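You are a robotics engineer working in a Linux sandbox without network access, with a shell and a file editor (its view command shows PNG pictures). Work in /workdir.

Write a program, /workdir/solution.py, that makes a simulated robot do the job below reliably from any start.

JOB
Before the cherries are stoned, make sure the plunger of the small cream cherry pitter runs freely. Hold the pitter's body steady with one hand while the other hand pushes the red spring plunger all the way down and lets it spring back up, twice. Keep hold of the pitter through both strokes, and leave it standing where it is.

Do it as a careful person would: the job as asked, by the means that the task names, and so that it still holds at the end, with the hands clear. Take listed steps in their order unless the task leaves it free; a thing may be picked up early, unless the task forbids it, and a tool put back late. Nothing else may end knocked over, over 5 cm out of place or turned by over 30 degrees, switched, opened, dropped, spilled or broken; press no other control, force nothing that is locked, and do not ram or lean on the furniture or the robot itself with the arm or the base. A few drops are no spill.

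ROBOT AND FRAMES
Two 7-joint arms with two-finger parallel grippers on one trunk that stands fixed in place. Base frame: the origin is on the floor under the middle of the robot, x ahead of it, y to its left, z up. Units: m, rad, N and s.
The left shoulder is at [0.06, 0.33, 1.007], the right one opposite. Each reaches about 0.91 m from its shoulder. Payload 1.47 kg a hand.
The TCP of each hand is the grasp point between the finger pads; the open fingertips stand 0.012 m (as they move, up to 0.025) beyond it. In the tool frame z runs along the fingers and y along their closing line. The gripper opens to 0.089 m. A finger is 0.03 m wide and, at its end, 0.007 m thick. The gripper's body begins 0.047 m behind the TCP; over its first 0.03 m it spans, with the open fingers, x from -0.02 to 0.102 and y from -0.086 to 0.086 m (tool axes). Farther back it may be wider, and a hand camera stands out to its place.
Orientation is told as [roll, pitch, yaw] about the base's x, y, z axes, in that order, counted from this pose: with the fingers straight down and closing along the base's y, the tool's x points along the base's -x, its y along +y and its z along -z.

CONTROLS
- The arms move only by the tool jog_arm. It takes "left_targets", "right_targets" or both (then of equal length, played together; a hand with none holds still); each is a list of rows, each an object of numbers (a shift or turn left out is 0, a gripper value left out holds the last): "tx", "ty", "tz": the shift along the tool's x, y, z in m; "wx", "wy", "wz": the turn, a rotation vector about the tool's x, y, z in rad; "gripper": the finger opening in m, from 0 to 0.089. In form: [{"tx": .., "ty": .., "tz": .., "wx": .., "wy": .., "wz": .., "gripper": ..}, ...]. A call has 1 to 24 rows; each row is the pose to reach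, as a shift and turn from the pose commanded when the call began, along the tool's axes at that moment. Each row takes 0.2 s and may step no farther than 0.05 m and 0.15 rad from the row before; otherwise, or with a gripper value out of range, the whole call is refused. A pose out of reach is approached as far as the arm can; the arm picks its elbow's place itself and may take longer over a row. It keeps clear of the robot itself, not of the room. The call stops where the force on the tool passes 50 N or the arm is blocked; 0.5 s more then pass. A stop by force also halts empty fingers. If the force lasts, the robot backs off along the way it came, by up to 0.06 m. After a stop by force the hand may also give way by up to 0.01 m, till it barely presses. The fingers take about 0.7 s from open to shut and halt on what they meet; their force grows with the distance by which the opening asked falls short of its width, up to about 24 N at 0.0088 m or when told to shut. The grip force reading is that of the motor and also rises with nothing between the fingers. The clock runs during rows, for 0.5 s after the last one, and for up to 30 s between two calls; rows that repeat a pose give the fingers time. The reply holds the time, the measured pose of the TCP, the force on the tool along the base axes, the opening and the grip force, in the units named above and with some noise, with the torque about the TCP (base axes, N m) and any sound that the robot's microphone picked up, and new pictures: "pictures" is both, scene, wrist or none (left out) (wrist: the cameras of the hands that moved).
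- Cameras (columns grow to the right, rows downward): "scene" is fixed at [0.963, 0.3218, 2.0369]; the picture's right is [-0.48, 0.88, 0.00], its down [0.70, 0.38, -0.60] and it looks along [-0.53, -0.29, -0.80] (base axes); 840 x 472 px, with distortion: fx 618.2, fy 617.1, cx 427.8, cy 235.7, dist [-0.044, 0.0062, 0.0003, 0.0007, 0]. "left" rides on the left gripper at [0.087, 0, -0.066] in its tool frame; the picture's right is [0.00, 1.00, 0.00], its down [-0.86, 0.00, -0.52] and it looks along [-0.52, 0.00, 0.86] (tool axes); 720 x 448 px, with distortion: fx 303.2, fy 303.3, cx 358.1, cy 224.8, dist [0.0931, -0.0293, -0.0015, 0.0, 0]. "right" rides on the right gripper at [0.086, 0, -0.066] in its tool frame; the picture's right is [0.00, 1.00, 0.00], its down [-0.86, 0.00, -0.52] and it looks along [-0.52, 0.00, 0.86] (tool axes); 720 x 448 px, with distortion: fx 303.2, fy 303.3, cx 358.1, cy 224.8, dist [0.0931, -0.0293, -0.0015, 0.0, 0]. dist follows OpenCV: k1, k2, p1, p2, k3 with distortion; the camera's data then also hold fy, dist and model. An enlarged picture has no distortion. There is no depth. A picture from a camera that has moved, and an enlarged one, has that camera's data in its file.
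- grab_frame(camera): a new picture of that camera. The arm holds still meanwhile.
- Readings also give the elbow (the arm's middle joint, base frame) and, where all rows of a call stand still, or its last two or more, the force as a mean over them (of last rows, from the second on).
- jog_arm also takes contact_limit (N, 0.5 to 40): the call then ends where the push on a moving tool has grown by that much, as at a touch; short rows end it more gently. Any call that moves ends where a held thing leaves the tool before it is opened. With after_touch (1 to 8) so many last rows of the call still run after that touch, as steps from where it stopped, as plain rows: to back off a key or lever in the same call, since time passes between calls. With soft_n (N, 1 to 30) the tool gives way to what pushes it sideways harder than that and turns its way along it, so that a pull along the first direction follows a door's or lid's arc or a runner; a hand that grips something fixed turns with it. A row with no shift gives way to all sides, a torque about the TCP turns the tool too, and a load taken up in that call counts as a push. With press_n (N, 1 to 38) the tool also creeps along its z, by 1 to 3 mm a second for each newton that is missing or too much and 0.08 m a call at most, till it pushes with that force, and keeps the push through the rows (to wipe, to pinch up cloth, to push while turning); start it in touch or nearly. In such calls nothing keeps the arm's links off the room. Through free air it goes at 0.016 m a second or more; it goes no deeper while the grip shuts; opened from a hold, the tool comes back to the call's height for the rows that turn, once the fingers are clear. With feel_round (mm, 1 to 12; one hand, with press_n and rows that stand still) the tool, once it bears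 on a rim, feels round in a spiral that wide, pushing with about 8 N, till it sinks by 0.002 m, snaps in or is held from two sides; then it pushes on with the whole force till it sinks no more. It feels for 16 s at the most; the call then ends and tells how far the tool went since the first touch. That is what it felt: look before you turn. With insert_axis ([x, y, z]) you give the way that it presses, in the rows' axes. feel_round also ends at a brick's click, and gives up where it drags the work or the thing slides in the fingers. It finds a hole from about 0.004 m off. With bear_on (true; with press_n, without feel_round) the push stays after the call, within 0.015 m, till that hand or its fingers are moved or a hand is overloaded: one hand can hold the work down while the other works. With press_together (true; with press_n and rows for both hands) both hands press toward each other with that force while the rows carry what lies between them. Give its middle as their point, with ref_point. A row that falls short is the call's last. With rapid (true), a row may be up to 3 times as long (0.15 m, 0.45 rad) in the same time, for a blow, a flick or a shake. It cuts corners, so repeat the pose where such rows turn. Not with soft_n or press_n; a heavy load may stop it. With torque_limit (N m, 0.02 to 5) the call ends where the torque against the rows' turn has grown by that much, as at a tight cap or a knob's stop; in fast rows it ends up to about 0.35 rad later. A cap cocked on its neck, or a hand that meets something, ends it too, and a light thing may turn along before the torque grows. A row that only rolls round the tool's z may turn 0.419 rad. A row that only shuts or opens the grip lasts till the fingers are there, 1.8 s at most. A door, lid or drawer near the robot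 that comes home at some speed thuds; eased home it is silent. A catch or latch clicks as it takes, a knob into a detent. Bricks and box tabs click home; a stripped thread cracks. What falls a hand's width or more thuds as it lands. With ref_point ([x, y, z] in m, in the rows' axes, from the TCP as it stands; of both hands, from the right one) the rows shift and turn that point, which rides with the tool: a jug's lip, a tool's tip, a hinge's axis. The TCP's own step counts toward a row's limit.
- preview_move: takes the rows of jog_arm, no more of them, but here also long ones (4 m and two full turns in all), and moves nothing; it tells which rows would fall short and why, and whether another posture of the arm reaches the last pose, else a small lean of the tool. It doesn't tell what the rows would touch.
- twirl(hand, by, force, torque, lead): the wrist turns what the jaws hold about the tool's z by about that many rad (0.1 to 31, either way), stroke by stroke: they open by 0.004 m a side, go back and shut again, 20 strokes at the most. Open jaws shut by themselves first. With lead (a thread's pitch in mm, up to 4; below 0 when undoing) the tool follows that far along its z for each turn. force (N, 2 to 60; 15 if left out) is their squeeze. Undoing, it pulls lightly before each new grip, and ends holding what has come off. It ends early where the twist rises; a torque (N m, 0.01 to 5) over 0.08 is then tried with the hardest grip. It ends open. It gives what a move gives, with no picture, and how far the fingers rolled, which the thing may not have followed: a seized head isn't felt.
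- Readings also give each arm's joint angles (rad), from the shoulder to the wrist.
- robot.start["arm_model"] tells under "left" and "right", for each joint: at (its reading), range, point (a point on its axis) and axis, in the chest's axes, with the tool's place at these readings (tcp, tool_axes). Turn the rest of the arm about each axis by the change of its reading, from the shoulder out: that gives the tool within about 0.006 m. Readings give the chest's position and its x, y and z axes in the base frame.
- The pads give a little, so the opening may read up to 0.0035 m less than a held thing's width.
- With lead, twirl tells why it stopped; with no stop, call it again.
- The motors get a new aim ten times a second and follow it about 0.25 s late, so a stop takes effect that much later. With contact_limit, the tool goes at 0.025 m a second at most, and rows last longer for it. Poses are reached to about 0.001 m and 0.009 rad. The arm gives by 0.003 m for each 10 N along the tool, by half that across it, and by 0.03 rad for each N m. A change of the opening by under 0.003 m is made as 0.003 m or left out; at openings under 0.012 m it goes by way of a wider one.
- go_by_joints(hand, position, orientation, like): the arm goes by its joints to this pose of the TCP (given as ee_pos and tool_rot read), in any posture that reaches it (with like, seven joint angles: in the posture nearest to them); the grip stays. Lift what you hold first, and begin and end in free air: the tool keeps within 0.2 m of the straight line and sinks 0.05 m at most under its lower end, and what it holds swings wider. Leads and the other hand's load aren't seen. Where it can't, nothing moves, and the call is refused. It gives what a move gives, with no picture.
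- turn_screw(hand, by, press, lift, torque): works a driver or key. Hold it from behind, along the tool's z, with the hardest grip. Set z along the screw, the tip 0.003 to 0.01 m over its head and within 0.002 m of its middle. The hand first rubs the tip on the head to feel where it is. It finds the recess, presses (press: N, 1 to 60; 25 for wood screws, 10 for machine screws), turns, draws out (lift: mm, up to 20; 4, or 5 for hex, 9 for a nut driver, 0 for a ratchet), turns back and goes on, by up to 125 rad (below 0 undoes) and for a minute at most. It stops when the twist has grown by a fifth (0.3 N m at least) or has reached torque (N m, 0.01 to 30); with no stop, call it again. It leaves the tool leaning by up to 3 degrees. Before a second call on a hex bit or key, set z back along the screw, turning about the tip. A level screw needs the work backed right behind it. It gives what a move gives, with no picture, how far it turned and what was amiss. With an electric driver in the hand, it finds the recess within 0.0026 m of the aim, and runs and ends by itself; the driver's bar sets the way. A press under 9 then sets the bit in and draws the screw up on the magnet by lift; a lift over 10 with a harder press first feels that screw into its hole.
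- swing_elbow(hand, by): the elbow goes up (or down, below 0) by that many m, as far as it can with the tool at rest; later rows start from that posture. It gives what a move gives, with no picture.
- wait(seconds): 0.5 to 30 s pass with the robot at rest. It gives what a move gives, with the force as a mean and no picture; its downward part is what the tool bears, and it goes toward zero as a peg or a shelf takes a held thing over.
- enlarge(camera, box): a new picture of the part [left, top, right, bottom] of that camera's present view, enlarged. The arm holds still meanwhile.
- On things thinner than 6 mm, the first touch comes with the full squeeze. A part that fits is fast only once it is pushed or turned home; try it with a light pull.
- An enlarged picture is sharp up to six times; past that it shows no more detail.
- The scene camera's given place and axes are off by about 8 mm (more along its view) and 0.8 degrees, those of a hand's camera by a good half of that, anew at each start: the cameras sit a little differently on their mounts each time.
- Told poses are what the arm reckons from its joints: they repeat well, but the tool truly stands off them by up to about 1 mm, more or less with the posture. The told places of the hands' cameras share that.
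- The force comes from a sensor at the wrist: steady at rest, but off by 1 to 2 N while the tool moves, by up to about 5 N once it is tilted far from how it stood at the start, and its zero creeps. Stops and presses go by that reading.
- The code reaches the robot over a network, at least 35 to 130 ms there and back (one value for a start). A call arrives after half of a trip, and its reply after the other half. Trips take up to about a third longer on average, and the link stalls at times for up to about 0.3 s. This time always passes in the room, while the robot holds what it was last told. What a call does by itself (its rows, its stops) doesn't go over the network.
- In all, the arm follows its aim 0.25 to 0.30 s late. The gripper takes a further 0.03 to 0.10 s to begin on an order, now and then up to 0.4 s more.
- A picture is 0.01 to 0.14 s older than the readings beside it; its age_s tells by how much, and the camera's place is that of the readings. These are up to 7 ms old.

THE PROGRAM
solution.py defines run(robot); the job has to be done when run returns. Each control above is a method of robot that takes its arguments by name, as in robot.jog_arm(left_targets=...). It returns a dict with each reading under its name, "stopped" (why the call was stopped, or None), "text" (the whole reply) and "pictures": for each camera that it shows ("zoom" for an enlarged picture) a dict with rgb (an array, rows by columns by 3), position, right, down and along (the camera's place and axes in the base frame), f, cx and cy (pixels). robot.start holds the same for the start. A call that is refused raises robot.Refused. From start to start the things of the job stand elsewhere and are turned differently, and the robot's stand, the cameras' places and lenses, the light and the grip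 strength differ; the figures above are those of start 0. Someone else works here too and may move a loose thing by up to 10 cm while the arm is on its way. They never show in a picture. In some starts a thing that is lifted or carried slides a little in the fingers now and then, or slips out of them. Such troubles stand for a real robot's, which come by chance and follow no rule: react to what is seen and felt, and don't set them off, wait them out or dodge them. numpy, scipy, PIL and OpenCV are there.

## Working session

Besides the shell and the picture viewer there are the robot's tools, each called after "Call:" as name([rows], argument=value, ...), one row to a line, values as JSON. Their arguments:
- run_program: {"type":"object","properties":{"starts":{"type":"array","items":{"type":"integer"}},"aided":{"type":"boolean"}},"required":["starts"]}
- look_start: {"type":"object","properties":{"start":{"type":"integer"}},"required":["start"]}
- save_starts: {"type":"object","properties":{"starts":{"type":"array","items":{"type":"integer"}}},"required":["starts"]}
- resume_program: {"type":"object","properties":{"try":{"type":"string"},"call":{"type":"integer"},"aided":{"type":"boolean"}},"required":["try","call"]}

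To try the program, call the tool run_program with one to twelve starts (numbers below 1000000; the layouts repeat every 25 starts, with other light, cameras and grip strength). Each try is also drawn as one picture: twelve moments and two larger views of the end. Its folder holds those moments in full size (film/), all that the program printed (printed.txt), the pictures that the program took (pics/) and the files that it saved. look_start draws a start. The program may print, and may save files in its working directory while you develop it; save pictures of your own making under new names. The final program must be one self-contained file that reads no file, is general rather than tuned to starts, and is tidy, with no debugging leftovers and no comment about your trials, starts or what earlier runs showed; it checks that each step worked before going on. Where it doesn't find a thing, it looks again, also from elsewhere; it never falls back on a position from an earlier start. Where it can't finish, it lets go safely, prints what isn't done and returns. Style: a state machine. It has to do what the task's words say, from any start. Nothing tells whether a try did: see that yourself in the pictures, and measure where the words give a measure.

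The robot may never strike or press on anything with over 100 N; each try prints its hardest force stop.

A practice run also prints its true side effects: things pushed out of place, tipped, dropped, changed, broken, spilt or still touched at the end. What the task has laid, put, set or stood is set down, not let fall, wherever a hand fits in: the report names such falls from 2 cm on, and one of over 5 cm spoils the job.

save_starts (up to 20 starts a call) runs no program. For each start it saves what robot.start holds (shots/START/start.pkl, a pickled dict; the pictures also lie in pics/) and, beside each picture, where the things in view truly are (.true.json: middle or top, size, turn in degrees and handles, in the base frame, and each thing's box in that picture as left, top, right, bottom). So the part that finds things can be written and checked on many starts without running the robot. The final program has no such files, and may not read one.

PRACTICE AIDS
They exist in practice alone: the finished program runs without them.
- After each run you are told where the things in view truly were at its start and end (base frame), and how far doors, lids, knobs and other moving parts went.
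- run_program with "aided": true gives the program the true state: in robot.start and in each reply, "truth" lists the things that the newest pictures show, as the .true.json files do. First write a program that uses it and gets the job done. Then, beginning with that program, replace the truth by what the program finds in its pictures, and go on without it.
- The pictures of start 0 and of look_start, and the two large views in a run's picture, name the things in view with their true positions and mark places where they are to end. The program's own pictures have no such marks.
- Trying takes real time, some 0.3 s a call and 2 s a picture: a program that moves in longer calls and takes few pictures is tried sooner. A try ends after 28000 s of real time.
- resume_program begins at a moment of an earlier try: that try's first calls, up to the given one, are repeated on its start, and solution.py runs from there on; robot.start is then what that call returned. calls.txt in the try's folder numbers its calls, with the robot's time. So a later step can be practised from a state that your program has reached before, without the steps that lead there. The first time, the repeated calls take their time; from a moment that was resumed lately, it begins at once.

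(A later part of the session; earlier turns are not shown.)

Call:
run_program(starts=[125,127,133,130,149,146], aided=true)

```text
start 125: the program ran to its end; ended at 84 s after 62 calls; force stops 0; side effects: none; picture: runs/019_start125/film.png
truly, at the start (base frame, m): cherry pitter middle [0.541, 0.0, 0.969], turned 90.0 degrees; pitter plunger middle [0.552, 0.0, 1.096], slid to -0.0 (shut 0.0, open 0.066); gas key middle [0.63, -0.25, 1.262], slid to -0.0 (shut 0.0, open 0.002); pecan sheller lever middle [0.578, 0.23, 1.082], turned to 80.0 degrees (shut 0.0, open 80.0); seltzer maker middle [0.595, -0.25, 1.08], turned 90.0 degrees; sealing collar middle [0.634, -0.25, 1.198], slid to 0.0006 (shut 0.0, open 0.037)
truly, at the end (base frame, m): cherry pitter middle [0.541, 0.001, 0.969], turned 89.0 degrees; pitter plunger middle [0.552, 0.001, 1.096], slid to -0.0 (shut 0.0, open 0.066); pecan sheller lever middle [0.578, 0.23, 1.082], turned to 80.0 degrees (shut 0.0, open 80.0); seltzer maker middle [0.595, -0.25, 1.08], turned 90.0 degrees; sealing collar middle [0.634, -0.25, 1.198], slid to 0.0006 (shut 0.0, open 0.037); gas key middle [0.63, -0.25, 1.262], slid to -0.0 (shut 0.0, open 0.002); pecan sheller middle [0.67, 0.23, 0.937], turned 90.0 degrees
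truly, parts that move: pitter plunger slides from 0 (shut) to 66 (open) mm: -0 at the start, -0 to 66 on the way, -0 at the end; gas key slides from 0 (shut) to 2 (open) mm: -0 at the start, -0 to -0 on the way, -0 at the end; pecan sheller lever turns from 0 (shut) to 80 (open) degrees: 80 at the start, 80 to 80 on the way, 80 at the end; sealing collar slides from 0 (shut) to 37 (open) mm: 0.6 at the start, 0.6 to 0.6 on the way, 0.6 at the end; citrus press lever turns from 0 (shut) to 80 (open) degrees: 80 at the start, 80 to 80 on the way, 80 at the end; ice crusher crank turns from 0 (shut) to 360 (open) degrees: -0 at the start, -0 to -0 on the way, -0 at the end
truth [{'name': 'pitter plunger', 'centre': [0.552, 0.0, 1.096], 'handles': [[0.552, 0.0, 1.122]], 'moves': 'slides', 'axis': [0.0, 0.0, -1.0], 'now': -0.0, 'shut_open': [0.0, 0.066]}]
scenario moved (0.06, 0.05, 0) ('APPROACH', 1)
   > UNFOLD 0.0
   > SURVEY 8.7
   > APPROACH 9.9
APPROACH: the pitter isn't where it was seen.
   > RELEASE 21.8
   > RETREAT 21.8
   > SURVEY 26.7
   > APPROACH 29.7
The knob is at (0.551, 0.001, 1.122); the right hand holds, the left one pushes.
   > REACH 39.3
   > GRIP 49.4
   > PUSH 54.4
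Stroke 1: the knob stops 0.068 m down, under 18 N.
   > LET_UP 61.3
Stroke 1: the knob has sprung back up.
   > PUSH 64.9
Stroke 2: the knob stops 0.068 m down, under 17 N.
   > LET_UP 72.7
Stroke 2: the knob has sprung back up.
   > RELEASE 76.3
   > INSPECT 80.4
   > RETREAT 80.4
Done: the plunger runs freely and the pitter stands where it stood.

start 127: the program ran to its end; ended at 107 s after 67 calls; force stops 0; side effects: none; picture: runs/019_start127/film.png
truly, at the start (base frame, m): cherry pitter middle [0.751, 0.0, 0.969], turned 90.0 degrees; pitter plunger middle [0.762, 0.0, 1.096], slid to -0.0 (shut 0.0, open 0.066); gas key middle [0.58, -0.25, 1.262], slid to -0.0 (shut 0.0, open 0.002); pecan sheller lever middle [0.528, 0.23, 1.082], turned to 80.0 degrees (shut 0.0, open 80.0); seltzer maker middle [0.545, -0.25, 1.08], turned 90.0 degrees; sealing collar middle [0.584, -0.25, 1.198], slid to 0.0006 (shut 0.0, open 0.037)
truly, at the end (base frame, m): cherry pitter middle [0.751, 0.0, 0.969], turned 90.0 degrees; pitter plunger middle [0.762, 0.0, 1.096], slid to -0.0 (shut 0.0, open 0.066); pecan sheller lever middle [0.528, 0.23, 1.082], turned to 80.0 degrees (shut 0.0, open 80.0); seltzer maker middle [0.545, -0.25, 1.08], turned 90.0 degrees; sealing collar middle [0.584, -0.25, 1.198], slid to 0.0006 (shut 0.0, open 0.037); gas key middle [0.58, -0.25, 1.262], slid to -0.0 (shut 0.0, open 0.002); pecan sheller middle [0.62, 0.23, 0.937], turned 90.0 degrees; citrus press lever middle [0.525, 0.56, 1.232], turned to 80.0 degrees (shut 0.0, open 80.0)
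truly, parts that move: pitter plunger slides from 0 (shut) to 66 (open) mm: -0 at the start, -0 to 66 on the way, -0 at the end; gas key slides from 0 (shut) to 2 (open) mm: -0 at the start, -0 to -0 on the way, -0 at the end; pecan sheller lever turns from 0 (shut) to 80 (open) degrees: 80 at the start, 80 to 80 on the way, 80 at the end; sealing collar slides from 0 (shut) to 37 (open) mm: 0.6 at the start, 0.6 to 0.6 on the way, 0.6 at the end; ice crusher crank turns from 0 (shut) to 360 (open) degrees: -0 at the start, -0 to -0 on the way, -0 at the end; citrus press lever turns from 0 (shut) to 80 (open) degrees: 80 at the start, 80 to 80 on the way, 80 at the end
truth [{'name': 'pitter plunger', 'centre': [0.762, 0.0, 1.096], 'handles': [[0.762, 0.0, 1.122]], 'moves': 'slides', 'axis': [0.0, 0.0, -1.0], 'now': -0.0, 'shut_open': [0.0, 0.066]}]
scenario moved (-0.05, -0.06, 0) ('REACH', 1)
   > UNFOLD 0.0
   > SURVEY 9.0
   > APPROACH 10.3
The knob is at (0.712, -0.061, 1.123); the right hand holds, the left one pushes.
   > REACH 26.0
REACH: the pitter has moved by 0.078 m.
   > RELEASE 33.2
   > RETREAT 34.8
   > SURVEY 39.3
   > APPROACH 43.0
The knob is at (0.762, -0.000, 1.123); the right hand holds, the left one pushes.
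   > REACH 59.5
   > GRIP 69.9
   > PUSH 74.7
Stroke 1: the knob stops 0.068 m down, under 11 N.
   > LET_UP 82.2
Stroke 1: the knob has sprung back up.
   > PUSH 85.8
Stroke 2: the knob stops 0.068 m down, under 11 N.
   > LET_UP 93.1
Stroke 2: the knob has sprung back up.
   > RELEASE 97.1
   > INSPECT 101.8
   > RETREAT 101.8
Done: the plunger runs freely and the pitter stands where it stood.

start 133: the program ran to its end; ended at 132 s after 89 calls; force stops 0; side effects: none; picture: runs/019_start133/film.png
truly, at the start (base frame, m): cherry pitter middle [0.594, 0.0, 0.969], turned 90.0 degrees; pitter plunger middle [0.605, 0.0, 1.096], slid to -0.0 (shut 0.0, open 0.066); seltzer maker middle [0.645, -0.25, 1.08], turned 90.0 degrees; pecan sheller lever middle [0.628, 0.23, 1.082], turned to 80.0 degrees (shut 0.0, open 80.0); gas key middle [0.68, -0.25, 1.262], slid to -0.0 (shut 0.0, open 0.002); sealing collar middle [0.684, -0.25, 1.198], slid to 0.0006 (shut 0.0, open 0.037)
truly, at the end (base frame, m): cherry pitter middle [0.594, -0.001, 0.969], turned 90.0 degrees; pitter plunger middle [0.605, -0.001, 1.096], slid to -0.0 (shut 0.0, open 0.066); pecan sheller lever middle [0.628, 0.23, 1.082], turned to 80.0 degrees (shut 0.0, open 80.0); seltzer maker middle [0.645, -0.25, 1.08], turned 90.0 degrees; sealing collar middle [0.684, -0.25, 1.198], slid to 0.0006 (shut 0.0, open 0.037); gas key middle [0.68, -0.25, 1.262], slid to -0.0 (shut 0.0, open 0.002)
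truly, parts that move: pitter plunger slides from 0 (shut) to 66 (open) mm: -0 at the start, -0 to 66 on the way, -0 at the end; pecan sheller lever turns from 0 (shut) to 80 (open) degrees: 80 at the start, 80 to 80 on the way, 80 at the end; gas key slides from 0 (shut) to 2 (open) mm: -0 at the start, -0 to -0 on the way, -0 at the end; sealing collar slides from 0 (shut) to 37 (open) mm: 0.6 at the start, 0.6 to 0.6 on the way, 0.6 at the end
truth [{'name': 'pitter plunger', 'centre': [0.605, 0.0, 1.096], 'handles': [[0.605, 0.0, 1.122]], 'moves': 'slides', 'axis': [0.0, 0.0, -1.0], 'now': -0.0, 'shut_open': [0.0, 0.066]}]
scenario midpush (0, 0, 0) ('PUSH', 2)
   > UNFOLD 0.0
   > SURVEY 9.0
   > APPROACH 10.3
The knob is at (0.605, -0.001, 1.123); the right hand holds, the left one pushes.
   > REACH 22.9
   > GRIP 33.6
   > PUSH 39.5
Stroke 1: the knob stops 0.068 m down, under 16 N.
   > LET_UP 46.9
Stroke 1: the knob has sprung back up.
   > PUSH 52.0
PUSH: fake.
   > RELEASE 56.1
   > RETREAT 63.5
   > SURVEY 66.8
   > APPROACH 72.3
The knob is at (0.606, -0.001, 1.123); the right hand holds, the left one pushes.
   > REACH 84.0
   > GRIP 94.5
   > PUSH 100.3
Stroke 1: the knob stops 0.068 m down, under 16 N.
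   > LET_UP 108.0
Stroke 1: the knob has sprung back up.
   > PUSH 111.9
Stroke 2: the knob stops 0.068 m down, under 14 N.
   > LET_UP 119.4
Stroke 2: the knob has sprung back up.
   > RELEASE 123.3
   > INSPECT 127.9
   > RETREAT 127.9
Done: the plunger runs freely and the pitter stands where it stood.

start 130: the program ran to its end; ended at 102 s after 73 calls; force stops 0; side effects: none; picture: runs/019_start130/film.png
truly, at the start (base frame, m): cherry pitter middle [0.611, 0.0, 0.969], turned 90.0 degrees; pitter plunger middle [0.622, 0.0, 1.096], slid to -0.0 (shut 0.0, open 0.066); seltzer maker middle [0.645, -0.25, 1.08], turned 90.0 degrees; pecan sheller lever middle [0.628, 0.23, 1.082], turned to 80.0 degrees (shut 0.0, open 80.0); gas key middle [0.68, -0.25, 1.262], slid to -0.0 (shut 0.0, open 0.002); sealing collar middle [0.684, -0.25, 1.198], slid to 0.0006 (shut 0.0, open 0.037)
truly, at the end (base frame, m): cherry pitter middle [0.611, 0.0, 0.969], turned 90.0 degrees; pitter plunger middle [0.622, -0.001, 1.096], slid to -0.0 (shut 0.0, open 0.066); pecan sheller lever middle [0.628, 0.23, 1.082], turned to 80.0 degrees (shut 0.0, open 80.0); seltzer maker middle [0.645, -0.25, 1.08], turned 90.0 degrees; sealing collar middle [0.684, -0.25, 1.198], slid to 0.0006 (shut 0.0, open 0.037); gas key middle [0.68, -0.25, 1.262], slid to -0.0 (shut 0.0, open 0.002)
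truly, parts that move: pitter plunger slides from 0 (shut) to 66 (open) mm: -0 at the start, -0 to 66 on the way, -0 at the end; pecan sheller lever turns from 0 (shut) to 80 (open) degrees: 80 at the start, 80 to 80 on the way, 80 at the end; gas key slides from 0 (shut) to 2 (open) mm: -0 at the start, -0 to -0 on the way, -0 at the end; sealing collar slides from 0 (shut) to 37 (open) mm: 0.6 at the start, 0.6 to 0.6 on the way, 0.6 at the end
truth [{'name': 'pitter plunger', 'centre': [0.622, 0.0, 1.096], 'handles': [[0.622, 0.0, 1.122]], 'moves': 'slides', 'axis': [0.0, 0.0, -1.0], 'now': -0.0, 'shut_open': [0.0, 0.066]}]
scenario moved (-0.04, 0.0, 0) ('GRIP', 1)
   > UNFOLD 0.0
   > SURVEY 8.8
   > APPROACH 10.0
The knob is at (0.582, -0.001, 1.121); the right hand holds, the left one pushes.
   > REACH 21.0
   > GRIP 31.1
GRIP: the post isn't held, the opening is 0.000 m.
   > RELEASE 35.3
   > RETREAT 39.6
   > SURVEY 42.6
   > APPROACH 47.9
The knob is at (0.622, -0.001, 1.121); the right hand holds, the left one pushes.
   > REACH 58.9
   > GRIP 69.1
   > PUSH 73.7
Stroke 1: the knob stops 0.067 m down, under 18 N.
   > LET_UP 80.9
Stroke 1: the knob has sprung back up.
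   > PUSH 84.3
Stroke 2: the knob stops 0.067 m down, under 14 N.
   > LET_UP 90.9
Stroke 2: the knob has sprung back up.
   > RELEASE 94.3
   > INSPECT 98.5
   > RETREAT 98.5
Done: the plunger runs freely and the pitter stands where it stood.

start 149: the program ran to its end; ended at 94 s after 67 calls; force stops 0; side effects: none; picture: runs/019_start149/film.png
truly, at the start (base frame, m): cherry pitter middle [0.58, -0.05, 0.969], turned 90.0 degrees; pitter plunger middle [0.591, -0.05, 1.096], slid to -0.0 (shut 0.0, open 0.066); seltzer maker middle [0.645, -0.3, 1.08], turned 90.0 degrees; gas key middle [0.68, -0.3, 1.262], slid to -0.0 (shut 0.0, open 0.002); sealing collar middle [0.684, -0.3, 1.198], slid to 0.0006 (shut 0.0, open 0.037); pecan sheller lever middle [0.628, 0.18, 1.082], turned to 80.0 degrees (shut 0.0, open 80.0)
truly, at the end (base frame, m): cherry pitter middle [0.58, -0.05, 0.969], turned 90.0 degrees; pitter plunger middle [0.591, -0.05, 1.096], slid to -0.0 (shut 0.0, open 0.066); pecan sheller lever middle [0.628, 0.18, 1.082], turned to 80.0 degrees (shut 0.0, open 80.0); seltzer maker middle [0.645, -0.3, 1.08], turned 90.0 degrees; sealing collar middle [0.684, -0.3, 1.198], slid to 0.0006 (shut 0.0, open 0.037); gas key middle [0.68, -0.3, 1.262], slid to -0.0 (shut 0.0, open 0.002)
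truly, parts that move: pitter plunger slides from 0 (shut) to 66 (open) mm: -0 at the start, -0 to 66 on the way, -0 at the end; gas key slides from 0 (shut) to 2 (open) mm: -0 at the start, -0 to -0 on the way, -0 at the end; sealing collar slides from 0 (shut) to 37 (open) mm: 0.6 at the start, 0.6 to 0.6 on the way, 0.6 at the end; pecan sheller lever turns from 0 (shut) to 80 (open) degrees: 80 at the start, 80 to 80 on the way, 80 at the end; citrus press lever turns from 0 (shut) to 80 (open) degrees: 80 at the start, 80 to 80 on the way, 80 at the end
truth [{'name': 'pitter plunger', 'centre': [0.591, -0.05, 1.096], 'handles': [[0.591, -0.05, 1.122]], 'moves': 'slides', 'axis': [0.0, 0.0, -1.0], 'now': -0.0, 'shut_open': [0.0, 0.066]}]
scenario moved (0.0, 0.015, 0) ('REACH', 1)
   > UNFOLD 0.0
   > SURVEY 8.6
   > APPROACH 9.9
The knob is at (0.591, -0.035, 1.121); the right hand holds, the left one pushes.
   > REACH 21.4
REACH: the pitter has moved by 0.015 m.
   > RELEASE 28.6
   > RETREAT 30.1
   > SURVEY 33.4
   > APPROACH 37.0
The knob is at (0.592, -0.050, 1.121); the right hand holds, the left one pushes.
   > REACH 47.5
   > GRIP 57.7
   > PUSH 62.9
Stroke 1: the knob stops 0.067 m down, under 16 N.
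   > LET_UP 70.4
Stroke 1: the knob has sprung back up.
   > PUSH 73.9
Stroke 2: the knob stops 0.067 m down, under 15 N.
   > LET_UP 81.1
Stroke 2: the knob has sprung back up.
   > RELEASE 85.0
   > INSPECT 89.3
   > RETREAT 89.3
Done: the plunger runs freely and the pitter stands where it stood.

start 146: the program ran to its end; ended at 94 s after 67 calls; force stops 0; side effects: none; picture: runs/019_start146/film.png
truly, at the start (base frame, m): cherry pitter middle [0.601, -0.05, 0.969], turned 90.0 degrees; pitter plunger middle [0.612, -0.05, 1.096], slid to -0.0 (shut 0.0, open 0.066); pecan sheller lever middle [0.628, 0.18, 1.082], turned to 80.0 degrees (shut 0.0, open 80.0); seltzer maker middle [0.645, -0.3, 1.08], turned 90.0 degrees; gas key middle [0.68, -0.3, 1.262], slid to -0.0 (shut 0.0, open 0.002); sealing collar middle [0.684, -0.3, 1.198], slid to 0.0006 (shut 0.0, open 0.037)
truly, at the end (base frame, m): cherry pitter middle [0.601, -0.05, 0.969], turned 90.0 degrees; pitter plunger middle [0.612, -0.05, 1.096], slid to -0.0 (shut 0.0, open 0.066); pecan sheller lever middle [0.628, 0.18, 1.082], turned to 80.0 degrees (shut 0.0, open 80.0); seltzer maker middle [0.645, -0.3, 1.08], turned 90.0 degrees; sealing collar middle [0.684, -0.3, 1.198], slid to 0.0006 (shut 0.0, open 0.037); gas key middle [0.68, -0.3, 1.262], slid to -0.0 (shut 0.0, open 0.002)
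truly, parts that move: pitter plunger slides from 0 (shut) to 66 (open) mm: -0 at the start, -0 to 66 on the way, -0 at the end; pecan sheller lever turns from 0 (shut) to 80 (open) degrees: 80 at the start, 80 to 80 on the way, 80 at the end; gas key slides from 0 (shut) to 2 (open) mm: -0 at the start, -0 to -0 on the way, -0 at the end; sealing collar slides from 0 (shut) to 37 (open) mm: 0.6 at the start, 0.6 to 0.6 on the way, 0.6 at the end; citrus press lever turns from 0 (shut) to 80 (open) degrees: 80 at the start, 80 to 80 on the way, 80 at the end
truth [{'name': 'pitter plunger', 'centre': [0.612, -0.05, 1.096], 'handles': [[0.612, -0.05, 1.122]], 'moves': 'slides', 'axis': [0.0, 0.0, -1.0], 'now': -0.0, 'shut_open': [0.0, 0.066]}]
scenario moved (0.0, 0.03, 0) ('REACH', 1)
   > UNFOLD 0.0
   > SURVEY 8.9
   > APPROACH 10.2
The knob is at (0.612, -0.019, 1.123); the right hand holds, the left one pushes.
   > REACH 22.7
REACH: the pitter has moved by 0.030 m.
   > RELEASE 29.9
   > RETREAT 32.1
   > SURVEY 35.2
   > APPROACH 38.7
The knob is at (0.612, -0.049, 1.123); the right hand holds, the left one pushes.
   > REACH 49.4
   > GRIP 59.6
   > PUSH 64.4
Stroke 1: the knob stops 0.068 m down, under 16 N.
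   > LET_UP 71.7
Stroke 1: the knob has sprung back up.
   > PUSH 75.3
Stroke 2: the knob stops 0.068 m down, under 15 N.
   > LET_UP 82.6
Stroke 2: the knob has sprung back up.
   > RELEASE 86.0
   > INSPECT 90.8
   > RETREAT 90.8
Done: the plunger runs freely and the pitter stands where it stood.
```

```bash
cd /workdir; cp v2.py solution.py; tail -5 solution.py; grep -n "truth\|SCEN" solution.py
```

```text
        return State.END if self.strokes == STROKES or self.setbacks >= ATTEMPTS else State.SURVEY


def run(robot):
    Job(robot).run()
```

Call:
run_program(starts=[3002,4103,5205,6306,7408,8509,9612,10714,11815,12917,13022,14123])

```text
start 3002: the program ran to its end; ended at 73 s after 50 calls; force stops 0; side effects: none; picture: runs/020_start3002/film.png
truly, at the start (base frame, m): cherry pitter middle [0.751, 0.0, 0.969], turned 90.0 degrees; pitter plunger middle [0.762, 0.0, 1.096], slid to -0.0 (shut 0.0, open 0.066); gas key middle [0.58, -0.25, 1.262], slid to -0.0 (shut 0.0, open 0.002); seltzer maker middle [0.545, -0.25, 1.08], turned 90.0 degrees; pecan sheller lever middle [0.528, 0.23, 1.082], turned to 80.0 degrees (shut 0.0, open 80.0); sealing collar middle [0.584, -0.25, 1.198], slid to 0.0006 (shut 0.0, open 0.037)
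truly, at the end (base frame, m): cherry pitter middle [0.751, 0.0, 0.969], turned 90.0 degrees; pitter plunger middle [0.762, 0.0, 1.096], slid to -0.0 (shut 0.0, open 0.066); pecan sheller lever middle [0.528, 0.23, 1.082], turned to 80.0 degrees (shut 0.0, open 80.0); seltzer maker middle [0.545, -0.25, 1.08], turned 90.0 degrees; sealing collar middle [0.584, -0.25, 1.198], slid to 0.0006 (shut 0.0, open 0.037); gas key middle [0.58, -0.25, 1.262], slid to -0.0 (shut 0.0, open 0.002); pecan sheller middle [0.62, 0.23, 0.937], turned 90.0 degrees; citrus press lever middle [0.525, 0.56, 1.232], turned to 80.0 degrees (shut 0.0, open 80.0)
truly, parts that move: pitter plunger slides from 0 (shut) to 66 (open) mm: -0 at the start, -0 to 66 on the way, -0 at the end; gas key slides from 0 (shut) to 2 (open) mm: -0 at the start, -0 to -0 on the way, -0 at the end; pecan sheller lever turns from 0 (shut) to 80 (open) degrees: 80 at the start, 80 to 80 on the way, 80 at the end; sealing collar slides from 0 (shut) to 37 (open) mm: 0.6 at the start, 0.6 to 0.6 on the way, 0.6 at the end; ice crusher crank turns from 0 (shut) to 360 (open) degrees: -0 at the start, -0 to -0 on the way, -0 at the end; citrus press lever turns from 0 (shut) to 80 (open) degrees: 80 at the start, 80 to 80 on the way, 80 at the end
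The knob is at (0.763, 0.000, 1.120); the right hand holds, the left one pushes.
Stroke 1: the knob stops 0.065 m down, under 14 N.
Stroke 1: the knob has sprung back up.
Stroke 2: the knob stops 0.065 m down, under 14 N.
Stroke 2: the knob has sprung back up.
Done: the plunger runs freely and the pitter stands where it stood.

start 4103: the program ran to its end; ended at 68 s after 49 calls; force stops 0; side effects: none; picture: runs/020_start4103/film.png
truly, at the start (base frame, m): cherry pitter middle [0.584, 0.0, 0.969], turned 90.0 degrees; pitter plunger middle [0.595, 0.0, 1.096], slid to -0.0 (shut 0.0, open 0.066); seltzer maker middle [0.645, -0.25, 1.08], turned 90.0 degrees; pecan sheller lever middle [0.628, 0.23, 1.082], turned to 80.0 degrees (shut 0.0, open 80.0); gas key middle [0.68, -0.25, 1.262], slid to -0.0 (shut 0.0, open 0.002); sealing collar middle [0.684, -0.25, 1.198], slid to 0.0006 (shut 0.0, open 0.037)
truly, at the end (base frame, m): cherry pitter middle [0.584, 0.0, 0.969], turned 90.0 degrees; pitter plunger middle [0.595, 0.0, 1.096], slid to -0.0 (shut 0.0, open 0.066); pecan sheller lever middle [0.628, 0.23, 1.082], turned to 80.0 degrees (shut 0.0, open 80.0); seltzer maker middle [0.645, -0.25, 1.08], turned 90.0 degrees; sealing collar middle [0.684, -0.25, 1.198], slid to 0.0006 (shut 0.0, open 0.037); gas key middle [0.68, -0.25, 1.262], slid to -0.0 (shut 0.0, open 0.002)
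truly, parts that move: pitter plunger slides from 0 (shut) to 66 (open) mm: -0 at the start, -0 to 66 on the way, -0 at the end; pecan sheller lever turns from 0 (shut) to 80 (open) degrees: 80 at the start, 80 to 80 on the way, 80 at the end; gas key slides from 0 (shut) to 2 (open) mm: -0 at the start, -0 to -0 on the way, -0 at the end; sealing collar slides from 0 (shut) to 37 (open) mm: 0.6 at the start, 0.6 to 0.6 on the way, 0.6 at the end
The knob is at (0.595, -0.000, 1.121); the right hand holds, the left one pushes.
Stroke 1: the knob stops 0.067 m down, under 14 N.
Stroke 1: the knob has sprung back up.
Stroke 2: the knob stops 0.067 m down, under 17 N.
Stroke 2: the knob has sprung back up.
Done: the plunger runs freely and the pitter stands where it stood.

start 5205: the program ran to its end; ended at 69 s after 50 calls; force stops 0; side effects: none; picture: runs/020_start5205/film.png
truly, at the start (base frame, m): cherry pitter middle [0.611, 0.0, 0.969], turned 90.0 degrees; pitter plunger middle [0.622, 0.0, 1.096], slid to -0.0 (shut 0.0, open 0.066); seltzer maker middle [0.645, -0.25, 1.08], turned 90.0 degrees; gas key middle [0.68, -0.25, 1.262], slid to -0.0 (shut 0.0, open 0.002); pecan sheller lever middle [0.628, 0.23, 1.082], turned to 80.0 degrees (shut 0.0, open 80.0); sealing collar middle [0.684, -0.25, 1.198], slid to 0.0006 (shut 0.0, open 0.037)
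truly, at the end (base frame, m): cherry pitter middle [0.611, 0.0, 0.969], turned 90.0 degrees; pitter plunger middle [0.622, 0.0, 1.096], slid to -0.0 (shut 0.0, open 0.066); pecan sheller lever middle [0.628, 0.23, 1.082], turned to 80.0 degrees (shut 0.0, open 80.0); seltzer maker middle [0.645, -0.25, 1.08], turned 90.0 degrees; sealing collar middle [0.684, -0.25, 1.198], slid to 0.0006 (shut 0.0, open 0.037); gas key middle [0.68, -0.25, 1.262], slid to -0.0 (shut 0.0, open 0.002)
truly, parts that move: pitter plunger slides from 0 (shut) to 66 (open) mm: -0 at the start, -0 to 66 on the way, -0 at the end; gas key slides from 0 (shut) to 2 (open) mm: -0 at the start, -0 to -0 on the way, -0 at the end; pecan sheller lever turns from 0 (shut) to 80 (open) degrees: 80 at the start, 80 to 80 on the way, 80 at the end; sealing collar slides from 0 (shut) to 37 (open) mm: 0.6 at the start, 0.6 to 0.6 on the way, 0.6 at the end
The knob is at (0.623, 0.001, 1.124); the right hand holds, the left one pushes.
Stroke 1: the knob stops 0.068 m down, under 14 N.
Stroke 1: the knob has sprung back up.
Stroke 2: the knob stops 0.068 m down, under 15 N.
Stroke 2: the knob has sprung back up.
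Done: the plunger runs freely and the pitter stands where it stood.

start 6306: the program ran to its end; ended at 77 s after 50 calls; force stops 0; side effects: none; picture: runs/020_start6306/film.png
truly, at the start (base frame, m): cherry pitter middle [0.639, -0.115, 0.969], turned 90.0 degrees; pitter plunger middle [0.65, -0.115, 1.096], slid to -0.0 (shut 0.0, open 0.066); seltzer maker middle [0.595, -0.25, 1.08], turned 90.0 degrees; gas key middle [0.63, -0.25, 1.262], slid to -0.0 (shut 0.0, open 0.002); sealing collar middle [0.634, -0.25, 1.198], slid to 0.0006 (shut 0.0, open 0.037); pecan sheller lever middle [0.578, 0.23, 1.082], turned to 80.0 degrees (shut 0.0, open 80.0); ice crusher crank middle [0.62, -0.467, 1.129], turned to -0.0 degrees (shut 0.0, open 360.0)
truly, at the end (base frame, m): cherry pitter middle [0.64, -0.115, 0.969], turned 90.0 degrees; pitter plunger middle [0.65, -0.115, 1.096], slid to -0.0 (shut 0.0, open 0.066); seltzer maker middle [0.595, -0.25, 1.08], turned 90.0 degrees; sealing collar middle [0.634, -0.25, 1.198], slid to 0.0006 (shut 0.0, open 0.037); gas key middle [0.63, -0.25, 1.262], slid to -0.0 (shut 0.0, open 0.002); pecan sheller lever middle [0.578, 0.23, 1.082], turned to 80.0 degrees (shut 0.0, open 80.0)
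truly, parts that move: pitter plunger slides from 0 (shut) to 66 (open) mm: -0 at the start, -0 to 66 on the way, -0 at the end; gas key slides from 0 (shut) to 2 (open) mm: -0 at the start, -0 to -0 on the way, -0 at the end; sealing collar slides from 0 (shut) to 37 (open) mm: 0.6 at the start, 0.6 to 0.6 on the way, 0.6 at the end; pecan sheller lever turns from 0 (shut) to 80 (open) degrees: 80 at the start, 80 to 80 on the way, 80 at the end; ice crusher crank turns from 0 (shut) to 360 (open) degrees: -0 at the start, -0 to -0 on the way, -0 at the end
The knob is at (0.651, -0.115, 1.121); the right hand holds, the left one pushes.
Stroke 1: the knob stops 0.066 m down, under 15 N.
Stroke 1: the knob has sprung back up.
Stroke 2: the knob stops 0.066 m down, under 15 N.
Stroke 2: the knob has sprung back up.
Done: the plunger runs freely and the pitter stands where it stood.

start 7408: the program ran to its end; ended at 72 s after 50 calls; force stops 0; side effects: none; picture: runs/020_start7408/film.png
truly, at the start (base frame, m): cherry pitter middle [0.594, 0.0, 0.969], turned 90.0 degrees; pitter plunger middle [0.605, 0.0, 1.096], slid to -0.0 (shut 0.0, open 0.066); seltzer maker middle [0.645, -0.25, 1.08], turned 90.0 degrees; gas key middle [0.68, -0.25, 1.262], slid to -0.0 (shut 0.0, open 0.002); pecan sheller lever middle [0.628, 0.23, 1.082], turned to 80.0 degrees (shut 0.0, open 80.0); sealing collar middle [0.684, -0.25, 1.198], slid to 0.0006 (shut 0.0, open 0.037)
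truly, at the end (base frame, m): cherry pitter middle [0.595, -0.001, 0.969], turned 90.0 degrees; pitter plunger middle [0.605, -0.001, 1.096], slid to -0.0 (shut 0.0, open 0.066); pecan sheller lever middle [0.628, 0.23, 1.082], turned to 80.0 degrees (shut 0.0, open 80.0); seltzer maker middle [0.645, -0.25, 1.08], turned 90.0 degrees; sealing collar middle [0.684, -0.25, 1.198], slid to 0.0006 (shut 0.0, open 0.037); gas key middle [0.68, -0.25, 1.262], slid to -0.0 (shut 0.0, open 0.002)
truly, parts that move: pitter plunger slides from 0 (shut) to 66 (open) mm: -0 at the start, -0 to 66 on the way, -0 at the end; gas key slides from 0 (shut) to 2 (open) mm: -0 at the start, -0 to -0 on the way, -0 at the end; pecan sheller lever turns from 0 (shut) to 80 (open) degrees: 80 at the start, 80 to 80 on the way, 80 at the end; sealing collar slides from 0 (shut) to 37 (open) mm: 0.6 at the start, 0.6 to 0.6 on the way, 0.6 at the end
The knob is at (0.604, -0.000, 1.122); the right hand holds, the left one pushes.
Stroke 1: the knob stops 0.069 m down, under 14 N.
Stroke 1: the knob has sprung back up.
Stroke 2: the knob stops 0.068 m down, under 14 N.
Stroke 2: the knob has sprung back up.
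Done: the plunger runs freely and the pitter stands where it stood.

start 8509: the program ran to its end; ended at 70 s after 50 calls; force stops 0; side effects: none; picture: runs/020_start8509/film.png
truly, at the start (base frame, m): cherry pitter middle [0.589, -0.047, 0.969], turned 90.0 degrees; pitter plunger middle [0.6, -0.047, 1.096], slid to -0.0 (shut 0.0, open 0.066); seltzer maker middle [0.545, -0.2, 1.08], turned 90.0 degrees; gas key middle [0.58, -0.2, 1.262], slid to -0.0 (shut 0.0, open 0.002); sealing collar middle [0.584, -0.2, 1.198], slid to 0.0006 (shut 0.0, open 0.037); pecan sheller lever middle [0.528, 0.28, 1.082], turned to 80.0 degrees (shut 0.0, open 80.0); ice crusher crank middle [0.57, -0.417, 1.129], turned to -0.0 degrees (shut 0.0, open 360.0)
truly, at the end (base frame, m): cherry pitter middle [0.589, -0.046, 0.969], turned 90.0 degrees; pitter plunger middle [0.6, -0.046, 1.096], slid to -0.0 (shut 0.0, open 0.066); seltzer maker middle [0.545, -0.2, 1.08], turned 90.0 degrees; sealing collar middle [0.584, -0.2, 1.198], slid to 0.0006 (shut 0.0, open 0.037); gas key middle [0.58, -0.2, 1.262], slid to -0.0 (shut 0.0, open 0.002); pecan sheller lever middle [0.528, 0.28, 1.082], turned to 80.0 degrees (shut 0.0, open 80.0); ice crusher crank middle [0.57, -0.417, 1.129], turned to -0.0 degrees (shut 0.0, open 360.0)
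truly, parts that move: pitter plunger slides from 0 (shut) to 66 (open) mm: -0 at the start, -0 to 66 on the way, -0 at the end; gas key slides from 0 (shut) to 2 (open) mm: -0 at the start, -0 to -0 on the way, -0 at the end; sealing collar slides from 0 (shut) to 37 (open) mm: 0.6 at the start, 0.6 to 0.6 on the way, 0.6 at the end; pecan sheller lever turns from 0 (shut) to 80 (open) degrees: 80 at the start, 80 to 80 on the way, 80 at the end; ice crusher crank turns from 0 (shut) to 360 (open) degrees: -0 at the start, -0 to -0 on the way, -0 at the end
The knob is at (0.600, -0.047, 1.122); the right hand holds, the left one pushes.
Stroke 1: the knob stops 0.067 m down, under 15 N.
Stroke 1: the knob has sprung back up.
Stroke 2: the knob stops 0.067 m down, under 15 N.
Stroke 2: the knob has sprung back up.
Done: the plunger runs freely and the pitter stands where it stood.

start 9612: the program ran to its end; ended at 65 s after 49 calls; force stops 0; side effects: none; picture: runs/020_start9612/film.png
truly, at the start (base frame, m): cherry pitter middle [0.544, 0.0, 0.969], turned 90.0 degrees; pitter plunger middle [0.555, 0.0, 1.096], slid to -0.0 (shut 0.0, open 0.066); seltzer maker middle [0.595, -0.25, 1.08], turned 90.0 degrees; gas key middle [0.63, -0.25, 1.262], slid to -0.0 (shut 0.0, open 0.002); pecan sheller lever middle [0.578, 0.23, 1.082], turned to 80.0 degrees (shut 0.0, open 80.0); sealing collar middle [0.634, -0.25, 1.198], slid to 0.0006 (shut 0.0, open 0.037)
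truly, at the end (base frame, m): cherry pitter middle [0.545, 0.0, 0.969], turned 90.0 degrees; pitter plunger middle [0.555, 0.0, 1.096], slid to -0.0 (shut 0.0, open 0.066); pecan sheller lever middle [0.578, 0.23, 1.082], turned to 80.0 degrees (shut 0.0, open 80.0); seltzer maker middle [0.595, -0.25, 1.08], turned 90.0 degrees; sealing collar middle [0.634, -0.25, 1.198], slid to 0.0006 (shut 0.0, open 0.037); gas key middle [0.63, -0.25, 1.262], slid to -0.0 (shut 0.0, open 0.002); pecan sheller middle [0.67, 0.23, 0.937], turned 90.0 degrees
truly, parts that move: pitter plunger slides from 0 (shut) to 66 (open) mm: -0 at the start, -0 to 66 on the way, -0 at the end; gas key slides from 0 (shut) to 2 (open) mm: -0 at the start, -0 to -0 on the way, -0 at the end; pecan sheller lever turns from 0 (shut) to 80 (open) degrees: 80 at the start, 80 to 80 on the way, 80 at the end; sealing collar slides from 0 (shut) to 37 (open) mm: 0.6 at the start, 0.6 to 0.6 on the way, 0.6 at the end; citrus press lever turns from 0 (shut) to 80 (open) degrees: 80 at the start, 80 to 80 on the way, 80 at the end; ice crusher crank turns from 0 (shut) to 360 (open) degrees: -0 at the start, -0 to -0 on the way, -0 at the end
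The knob is at (0.557, 0.000, 1.122); the right hand holds, the left one pushes.
Stroke 1: the knob stops 0.066 m down, under 14 N.
Stroke 1: the knob has sprung back up.
Stroke 2: the knob stops 0.067 m down, under 18 N.
Stroke 2: the knob has sprung back up.
Done: the plunger runs freely and the pitter stands where it stood.

start 10714: the program ran to its end; ended at 68 s after 50 calls; force stops 0; side effects: none; picture: runs/020_start10714/film.png
truly, at the start (base frame, m): cherry pitter middle [0.639, -0.145, 0.969], turned 90.0 degrees; pitter plunger middle [0.65, -0.145, 1.096], slid to -0.0 (shut 0.0, open 0.066); seltzer maker middle [0.595, -0.3, 1.08], turned 90.0 degrees; gas key middle [0.63, -0.3, 1.262], slid to -0.0 (shut 0.0, open 0.002); sealing collar middle [0.634, -0.3, 1.198], slid to 0.0006 (shut 0.0, open 0.037); pecan sheller lever middle [0.578, 0.18, 1.082], turned to 80.0 degrees (shut 0.0, open 80.0); ice crusher crank middle [0.62, -0.517, 1.129], turned to -0.0 degrees (shut 0.0, open 360.0)
truly, at the end (base frame, m): cherry pitter middle [0.639, -0.145, 0.969], turned 90.0 degrees; pitter plunger middle [0.65, -0.145, 1.096], slid to -0.0 (shut 0.0, open 0.066); seltzer maker middle [0.595, -0.3, 1.08], turned 90.0 degrees; sealing collar middle [0.634, -0.3, 1.198], slid to 0.0006 (shut 0.0, open 0.037); gas key middle [0.63, -0.3, 1.262], slid to -0.0 (shut 0.0, open 0.002); pecan sheller lever middle [0.578, 0.18, 1.082], turned to 80.0 degrees (shut 0.0, open 80.0)
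truly, parts that move: pitter plunger slides from 0 (shut) to 66 (open) mm: -0 at the start, -0 to 66 on the way, -0 at the end; gas key slides from 0 (shut) to 2 (open) mm: -0 at the start, -0 to -0 on the way, -0 at the end; sealing collar slides from 0 (shut) to 37 (open) mm: 0.6 at the start, 0.6 to 0.6 on the way, 0.6 at the end; pecan sheller lever turns from 0 (shut) to 80 (open) degrees: 80 at the start, 80 to 80 on the way, 80 at the end; ice crusher crank turns from 0 (shut) to 360 (open) degrees: -0 at the start, -0 to -0 on the way, -0 at the end; citrus press lever turns from 0 (shut) to 80 (open) degrees: 80 at the start, 80 to 80 on the way, 80 at the end
The knob is at (0.652, -0.145, 1.122); the right hand holds, the left one pushes.
Stroke 1: the knob stops 0.067 m down, under 14 N.
Stroke 1: the knob has sprung back up.
Stroke 2: the knob stops 0.066 m down, under 14 N.
Stroke 2: the knob has sprung back up.
Done: the plunger runs freely and the pitter stands where it stood.

start 11815: the program ran to its end; ended at 72 s after 52 calls; force stops 0; side effects: none; picture: runs/020_start11815/film.png
truly, at the start (base frame, m): cherry pitter middle [0.639, -0.16, 0.969], turned 90.0 degrees; pitter plunger middle [0.65, -0.16, 1.096], slid to -0.0 (shut 0.0, open 0.066); pecan sheller lever middle [0.578, 0.18, 1.082], turned to 80.0 degrees (shut 0.0, open 80.0); gas key middle [0.63, -0.3, 1.262], slid to -0.0 (shut 0.0, open 0.002); seltzer maker middle [0.595, -0.3, 1.08], turned 90.0 degrees; sealing collar middle [0.634, -0.3, 1.198], slid to 0.0006 (shut 0.0, open 0.037)
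truly, at the end (base frame, m): cherry pitter middle [0.639, -0.161, 0.969], turned 90.0 degrees; pitter plunger middle [0.65, -0.161, 1.096], slid to -0.0 (shut 0.0, open 0.066); seltzer maker middle [0.595, -0.3, 1.08], turned 90.0 degrees; sealing collar middle [0.634, -0.3, 1.198], slid to 0.0006 (shut 0.0, open 0.037); gas key middle [0.63, -0.3, 1.262], slid to -0.0 (shut 0.0, open 0.002); pecan sheller lever middle [0.578, 0.18, 1.082], turned to 80.0 degrees (shut 0.0, open 80.0)
truly, parts that move: pitter plunger slides from 0 (shut) to 66 (open) mm: -0 at the start, -0 to 66 on the way, -0 at the end; pecan sheller lever turns from 0 (shut) to 80 (open) degrees: 80 at the start, 80 to 80 on the way, 80 at the end; gas key slides from 0 (shut) to 2 (open) mm: -0 at the start, -0 to -0 on the way, -0 at the end; sealing collar slides from 0 (shut) to 37 (open) mm: 0.6 at the start, 0.6 to 0.6 on the way, 0.6 at the end; citrus press lever turns from 0 (shut) to 80 (open) degrees: 80 at the start, 80 to 80 on the way, 80 at the end; ice crusher crank turns from 0 (shut) to 360 (open) degrees: -0 at the start, -0 to -0 on the way, -0 at the end
The knob is at (0.650, -0.160, 1.124); the right hand holds, the left one pushes.
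Stroke 1: the knob stops 0.070 m down, under 13 N.
Stroke 1: the knob has sprung back up.
Stroke 2: the knob stops 0.070 m down, under 14 N.
Stroke 2: the knob has sprung back up.
Done: the plunger runs freely and the pitter stands where it stood.

start 12917: the program ran to its end; ended at 70 s after 50 calls; force stops 0; side effects: none; picture: runs/020_start12917/film.png
truly, at the start (base frame, m): cherry pitter middle [0.639, 0.061, 0.969], turned 90.0 degrees; pitter plunger middle [0.65, 0.061, 1.096], slid to -0.0 (shut 0.0, open 0.066); pecan sheller lever middle [0.578, 0.18, 1.082], turned to 80.0 degrees (shut 0.0, open 80.0); seltzer maker middle [0.595, -0.3, 1.08], turned 90.0 degrees; citrus press lever middle [0.575, 0.51, 1.232], turned to 80.0 degrees (shut 0.0, open 80.0); gas key middle [0.63, -0.3, 1.262], slid to -0.0 (shut 0.0, open 0.002); sealing collar middle [0.634, -0.3, 1.198], slid to 0.0006 (shut 0.0, open 0.037)
truly, at the end (base frame, m): cherry pitter middle [0.639, 0.061, 0.969], turned 90.0 degrees; pitter plunger middle [0.65, 0.061, 1.096], slid to -0.0 (shut 0.0, open 0.066); pecan sheller lever middle [0.578, 0.18, 1.082], turned to 80.0 degrees (shut 0.0, open 80.0); gas key middle [0.63, -0.3, 1.262], slid to -0.0 (shut 0.0, open 0.002); sealing collar middle [0.634, -0.3, 1.198], slid to 0.0006 (shut 0.0, open 0.037); seltzer maker middle [0.595, -0.3, 1.08], turned 90.0 degrees; pecan sheller middle [0.67, 0.18, 0.937], turned 90.0 degrees
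truly, parts that move: pitter plunger slides from 0 (shut) to 66 (open) mm: -0 at the start, -0 to 66 on the way, -0 at the end; pecan sheller lever turns from 0 (shut) to 80 (open) degrees: 80 at the start, 80 to 80 on the way, 80 at the end; citrus press lever turns from 0 (shut) to 80 (open) degrees: 80 at the start, 80 to 80 on the way, 80 at the end; gas key slides from 0 (shut) to 2 (open) mm: -0 at the start, -0 to -0 on the way, -0 at the end; sealing collar slides from 0 (shut) to 37 (open) mm: 0.6 at the start, 0.6 to 0.6 on the way, 0.6 at the end
The knob is at (0.652, 0.061, 1.122); the left hand holds, the right one pushes.
Stroke 1: the knob stops 0.068 m down, under 14 N.
Stroke 1: the knob has sprung back up.
Stroke 2: the knob stops 0.068 m down, under 14 N.
Stroke 2: the knob has sprung back up.
Done: the plunger runs freely and the pitter stands where it stood.

start 13022: the program ran to its end; ended at 71 s after 50 calls; force stops 0; side effects: none; picture: runs/020_start13022/film.png
truly, at the start (base frame, m): cherry pitter middle [0.689, -0.111, 0.969], turned 90.0 degrees; pitter plunger middle [0.7, -0.111, 1.096], slid to -0.0 (shut 0.0, open 0.066); seltzer maker middle [0.645, -0.25, 1.08], turned 90.0 degrees; gas key middle [0.68, -0.25, 1.262], slid to -0.0 (shut 0.0, open 0.002); pecan sheller lever middle [0.628, 0.23, 1.082], turned to 80.0 degrees (shut 0.0, open 80.0); sealing collar middle [0.684, -0.25, 1.198], slid to 0.0006 (shut 0.0, open 0.037)
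truly, at the end (base frame, m): cherry pitter middle [0.689, -0.112, 0.969], turned 90.0 degrees; pitter plunger middle [0.7, -0.112, 1.096], slid to -0.0 (shut 0.0, open 0.066); seltzer maker middle [0.645, -0.25, 1.08], turned 90.0 degrees; sealing collar middle [0.684, -0.25, 1.198], slid to 0.0006 (shut 0.0, open 0.037); gas key middle [0.68, -0.25, 1.262], slid to -0.0 (shut 0.0, open 0.002); pecan sheller lever middle [0.628, 0.23, 1.082], turned to 80.0 degrees (shut 0.0, open 80.0)
truly, parts that move: pitter plunger slides from 0 (shut) to 66 (open) mm: -0 at the start, -0 to 66 on the way, -0 at the end; gas key slides from 0 (shut) to 2 (open) mm: -0 at the start, -0 to -0 on the way, -0 at the end; pecan sheller lever turns from 0 (shut) to 80 (open) degrees: 80 at the start, 80 to 80 on the way, 80 at the end; sealing collar slides from 0 (shut) to 37 (open) mm: 0.6 at the start, 0.6 to 0.6 on the way, 0.6 at the end; ice crusher crank turns from 0 (shut) to 360 (open) degrees: -0 at the start, -0 to -0 on the way, -0 at the end
The knob is at (0.700, -0.112, 1.122); the right hand holds, the left one pushes.
Stroke 1: the knob stops 0.067 m down, under 14 N.
Stroke 1: the knob has sprung back up.
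Stroke 2: the knob stops 0.067 m down, under 14 N.
Stroke 2: the knob has sprung back up.
Done: the plunger runs freely and the pitter stands where it stood.

start 14123: the program ran to its end; ended at 72 s after 50 calls; force stops 0; side effects: none; picture: runs/020_start14123/film.png
truly, at the start (base frame, m): cherry pitter middle [0.605, 0.0, 0.969], turned 90.0 degrees; pitter plunger middle [0.616, 0.0, 1.096], slid to -0.0 (shut 0.0, open 0.066); seltzer maker middle [0.645, -0.25, 1.08], turned 90.0 degrees; gas key middle [0.68, -0.25, 1.262], slid to -0.0 (shut 0.0, open 0.002); pecan sheller lever middle [0.628, 0.23, 1.082], turned to 80.0 degrees (shut 0.0, open 80.0); sealing collar middle [0.684, -0.25, 1.198], slid to 0.0006 (shut 0.0, open 0.037)
truly, at the end (base frame, m): cherry pitter middle [0.605, 0.0, 0.969], turned 90.0 degrees; pitter plunger middle [0.616, 0.0, 1.096], slid to -0.0 (shut 0.0, open 0.066); pecan sheller lever middle [0.628, 0.23, 1.082], turned to 80.0 degrees (shut 0.0, open 80.0); seltzer maker middle [0.645, -0.25, 1.08], turned 90.0 degrees; sealing collar middle [0.684, -0.25, 1.198], slid to 0.0006 (shut 0.0, open 0.037); gas key middle [0.68, -0.25, 1.262], slid to -0.0 (shut 0.0, open 0.002)
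truly, parts that move: pitter plunger slides from 0 (shut) to 66 (open) mm: -0 at the start, -0 to 66 on the way, -0 at the end; gas key slides from 0 (shut) to 2 (open) mm: -0 at the start, -0 to -0 on the way, -0 at the end; pecan sheller lever turns from 0 (shut) to 80 (open) degrees: 80 at the start, 80 to 80 on the way, 80 at the end; sealing collar slides from 0 (shut) to 37 (open) mm: 0.6 at the start, 0.6 to 0.6 on the way, 0.6 at the end
The knob is at (0.616, -0.000, 1.122); the right hand holds, the left one pushes.
Stroke 1: the knob stops 0.067 m down, under 17 N.
Stroke 1: the knob has sprung back up.
Stroke 2: the knob stops 0.067 m down, under 15 N.
Stroke 2: the knob has sprung back up.
Done: the plunger runs freely and the pitter stands where it stood.
```

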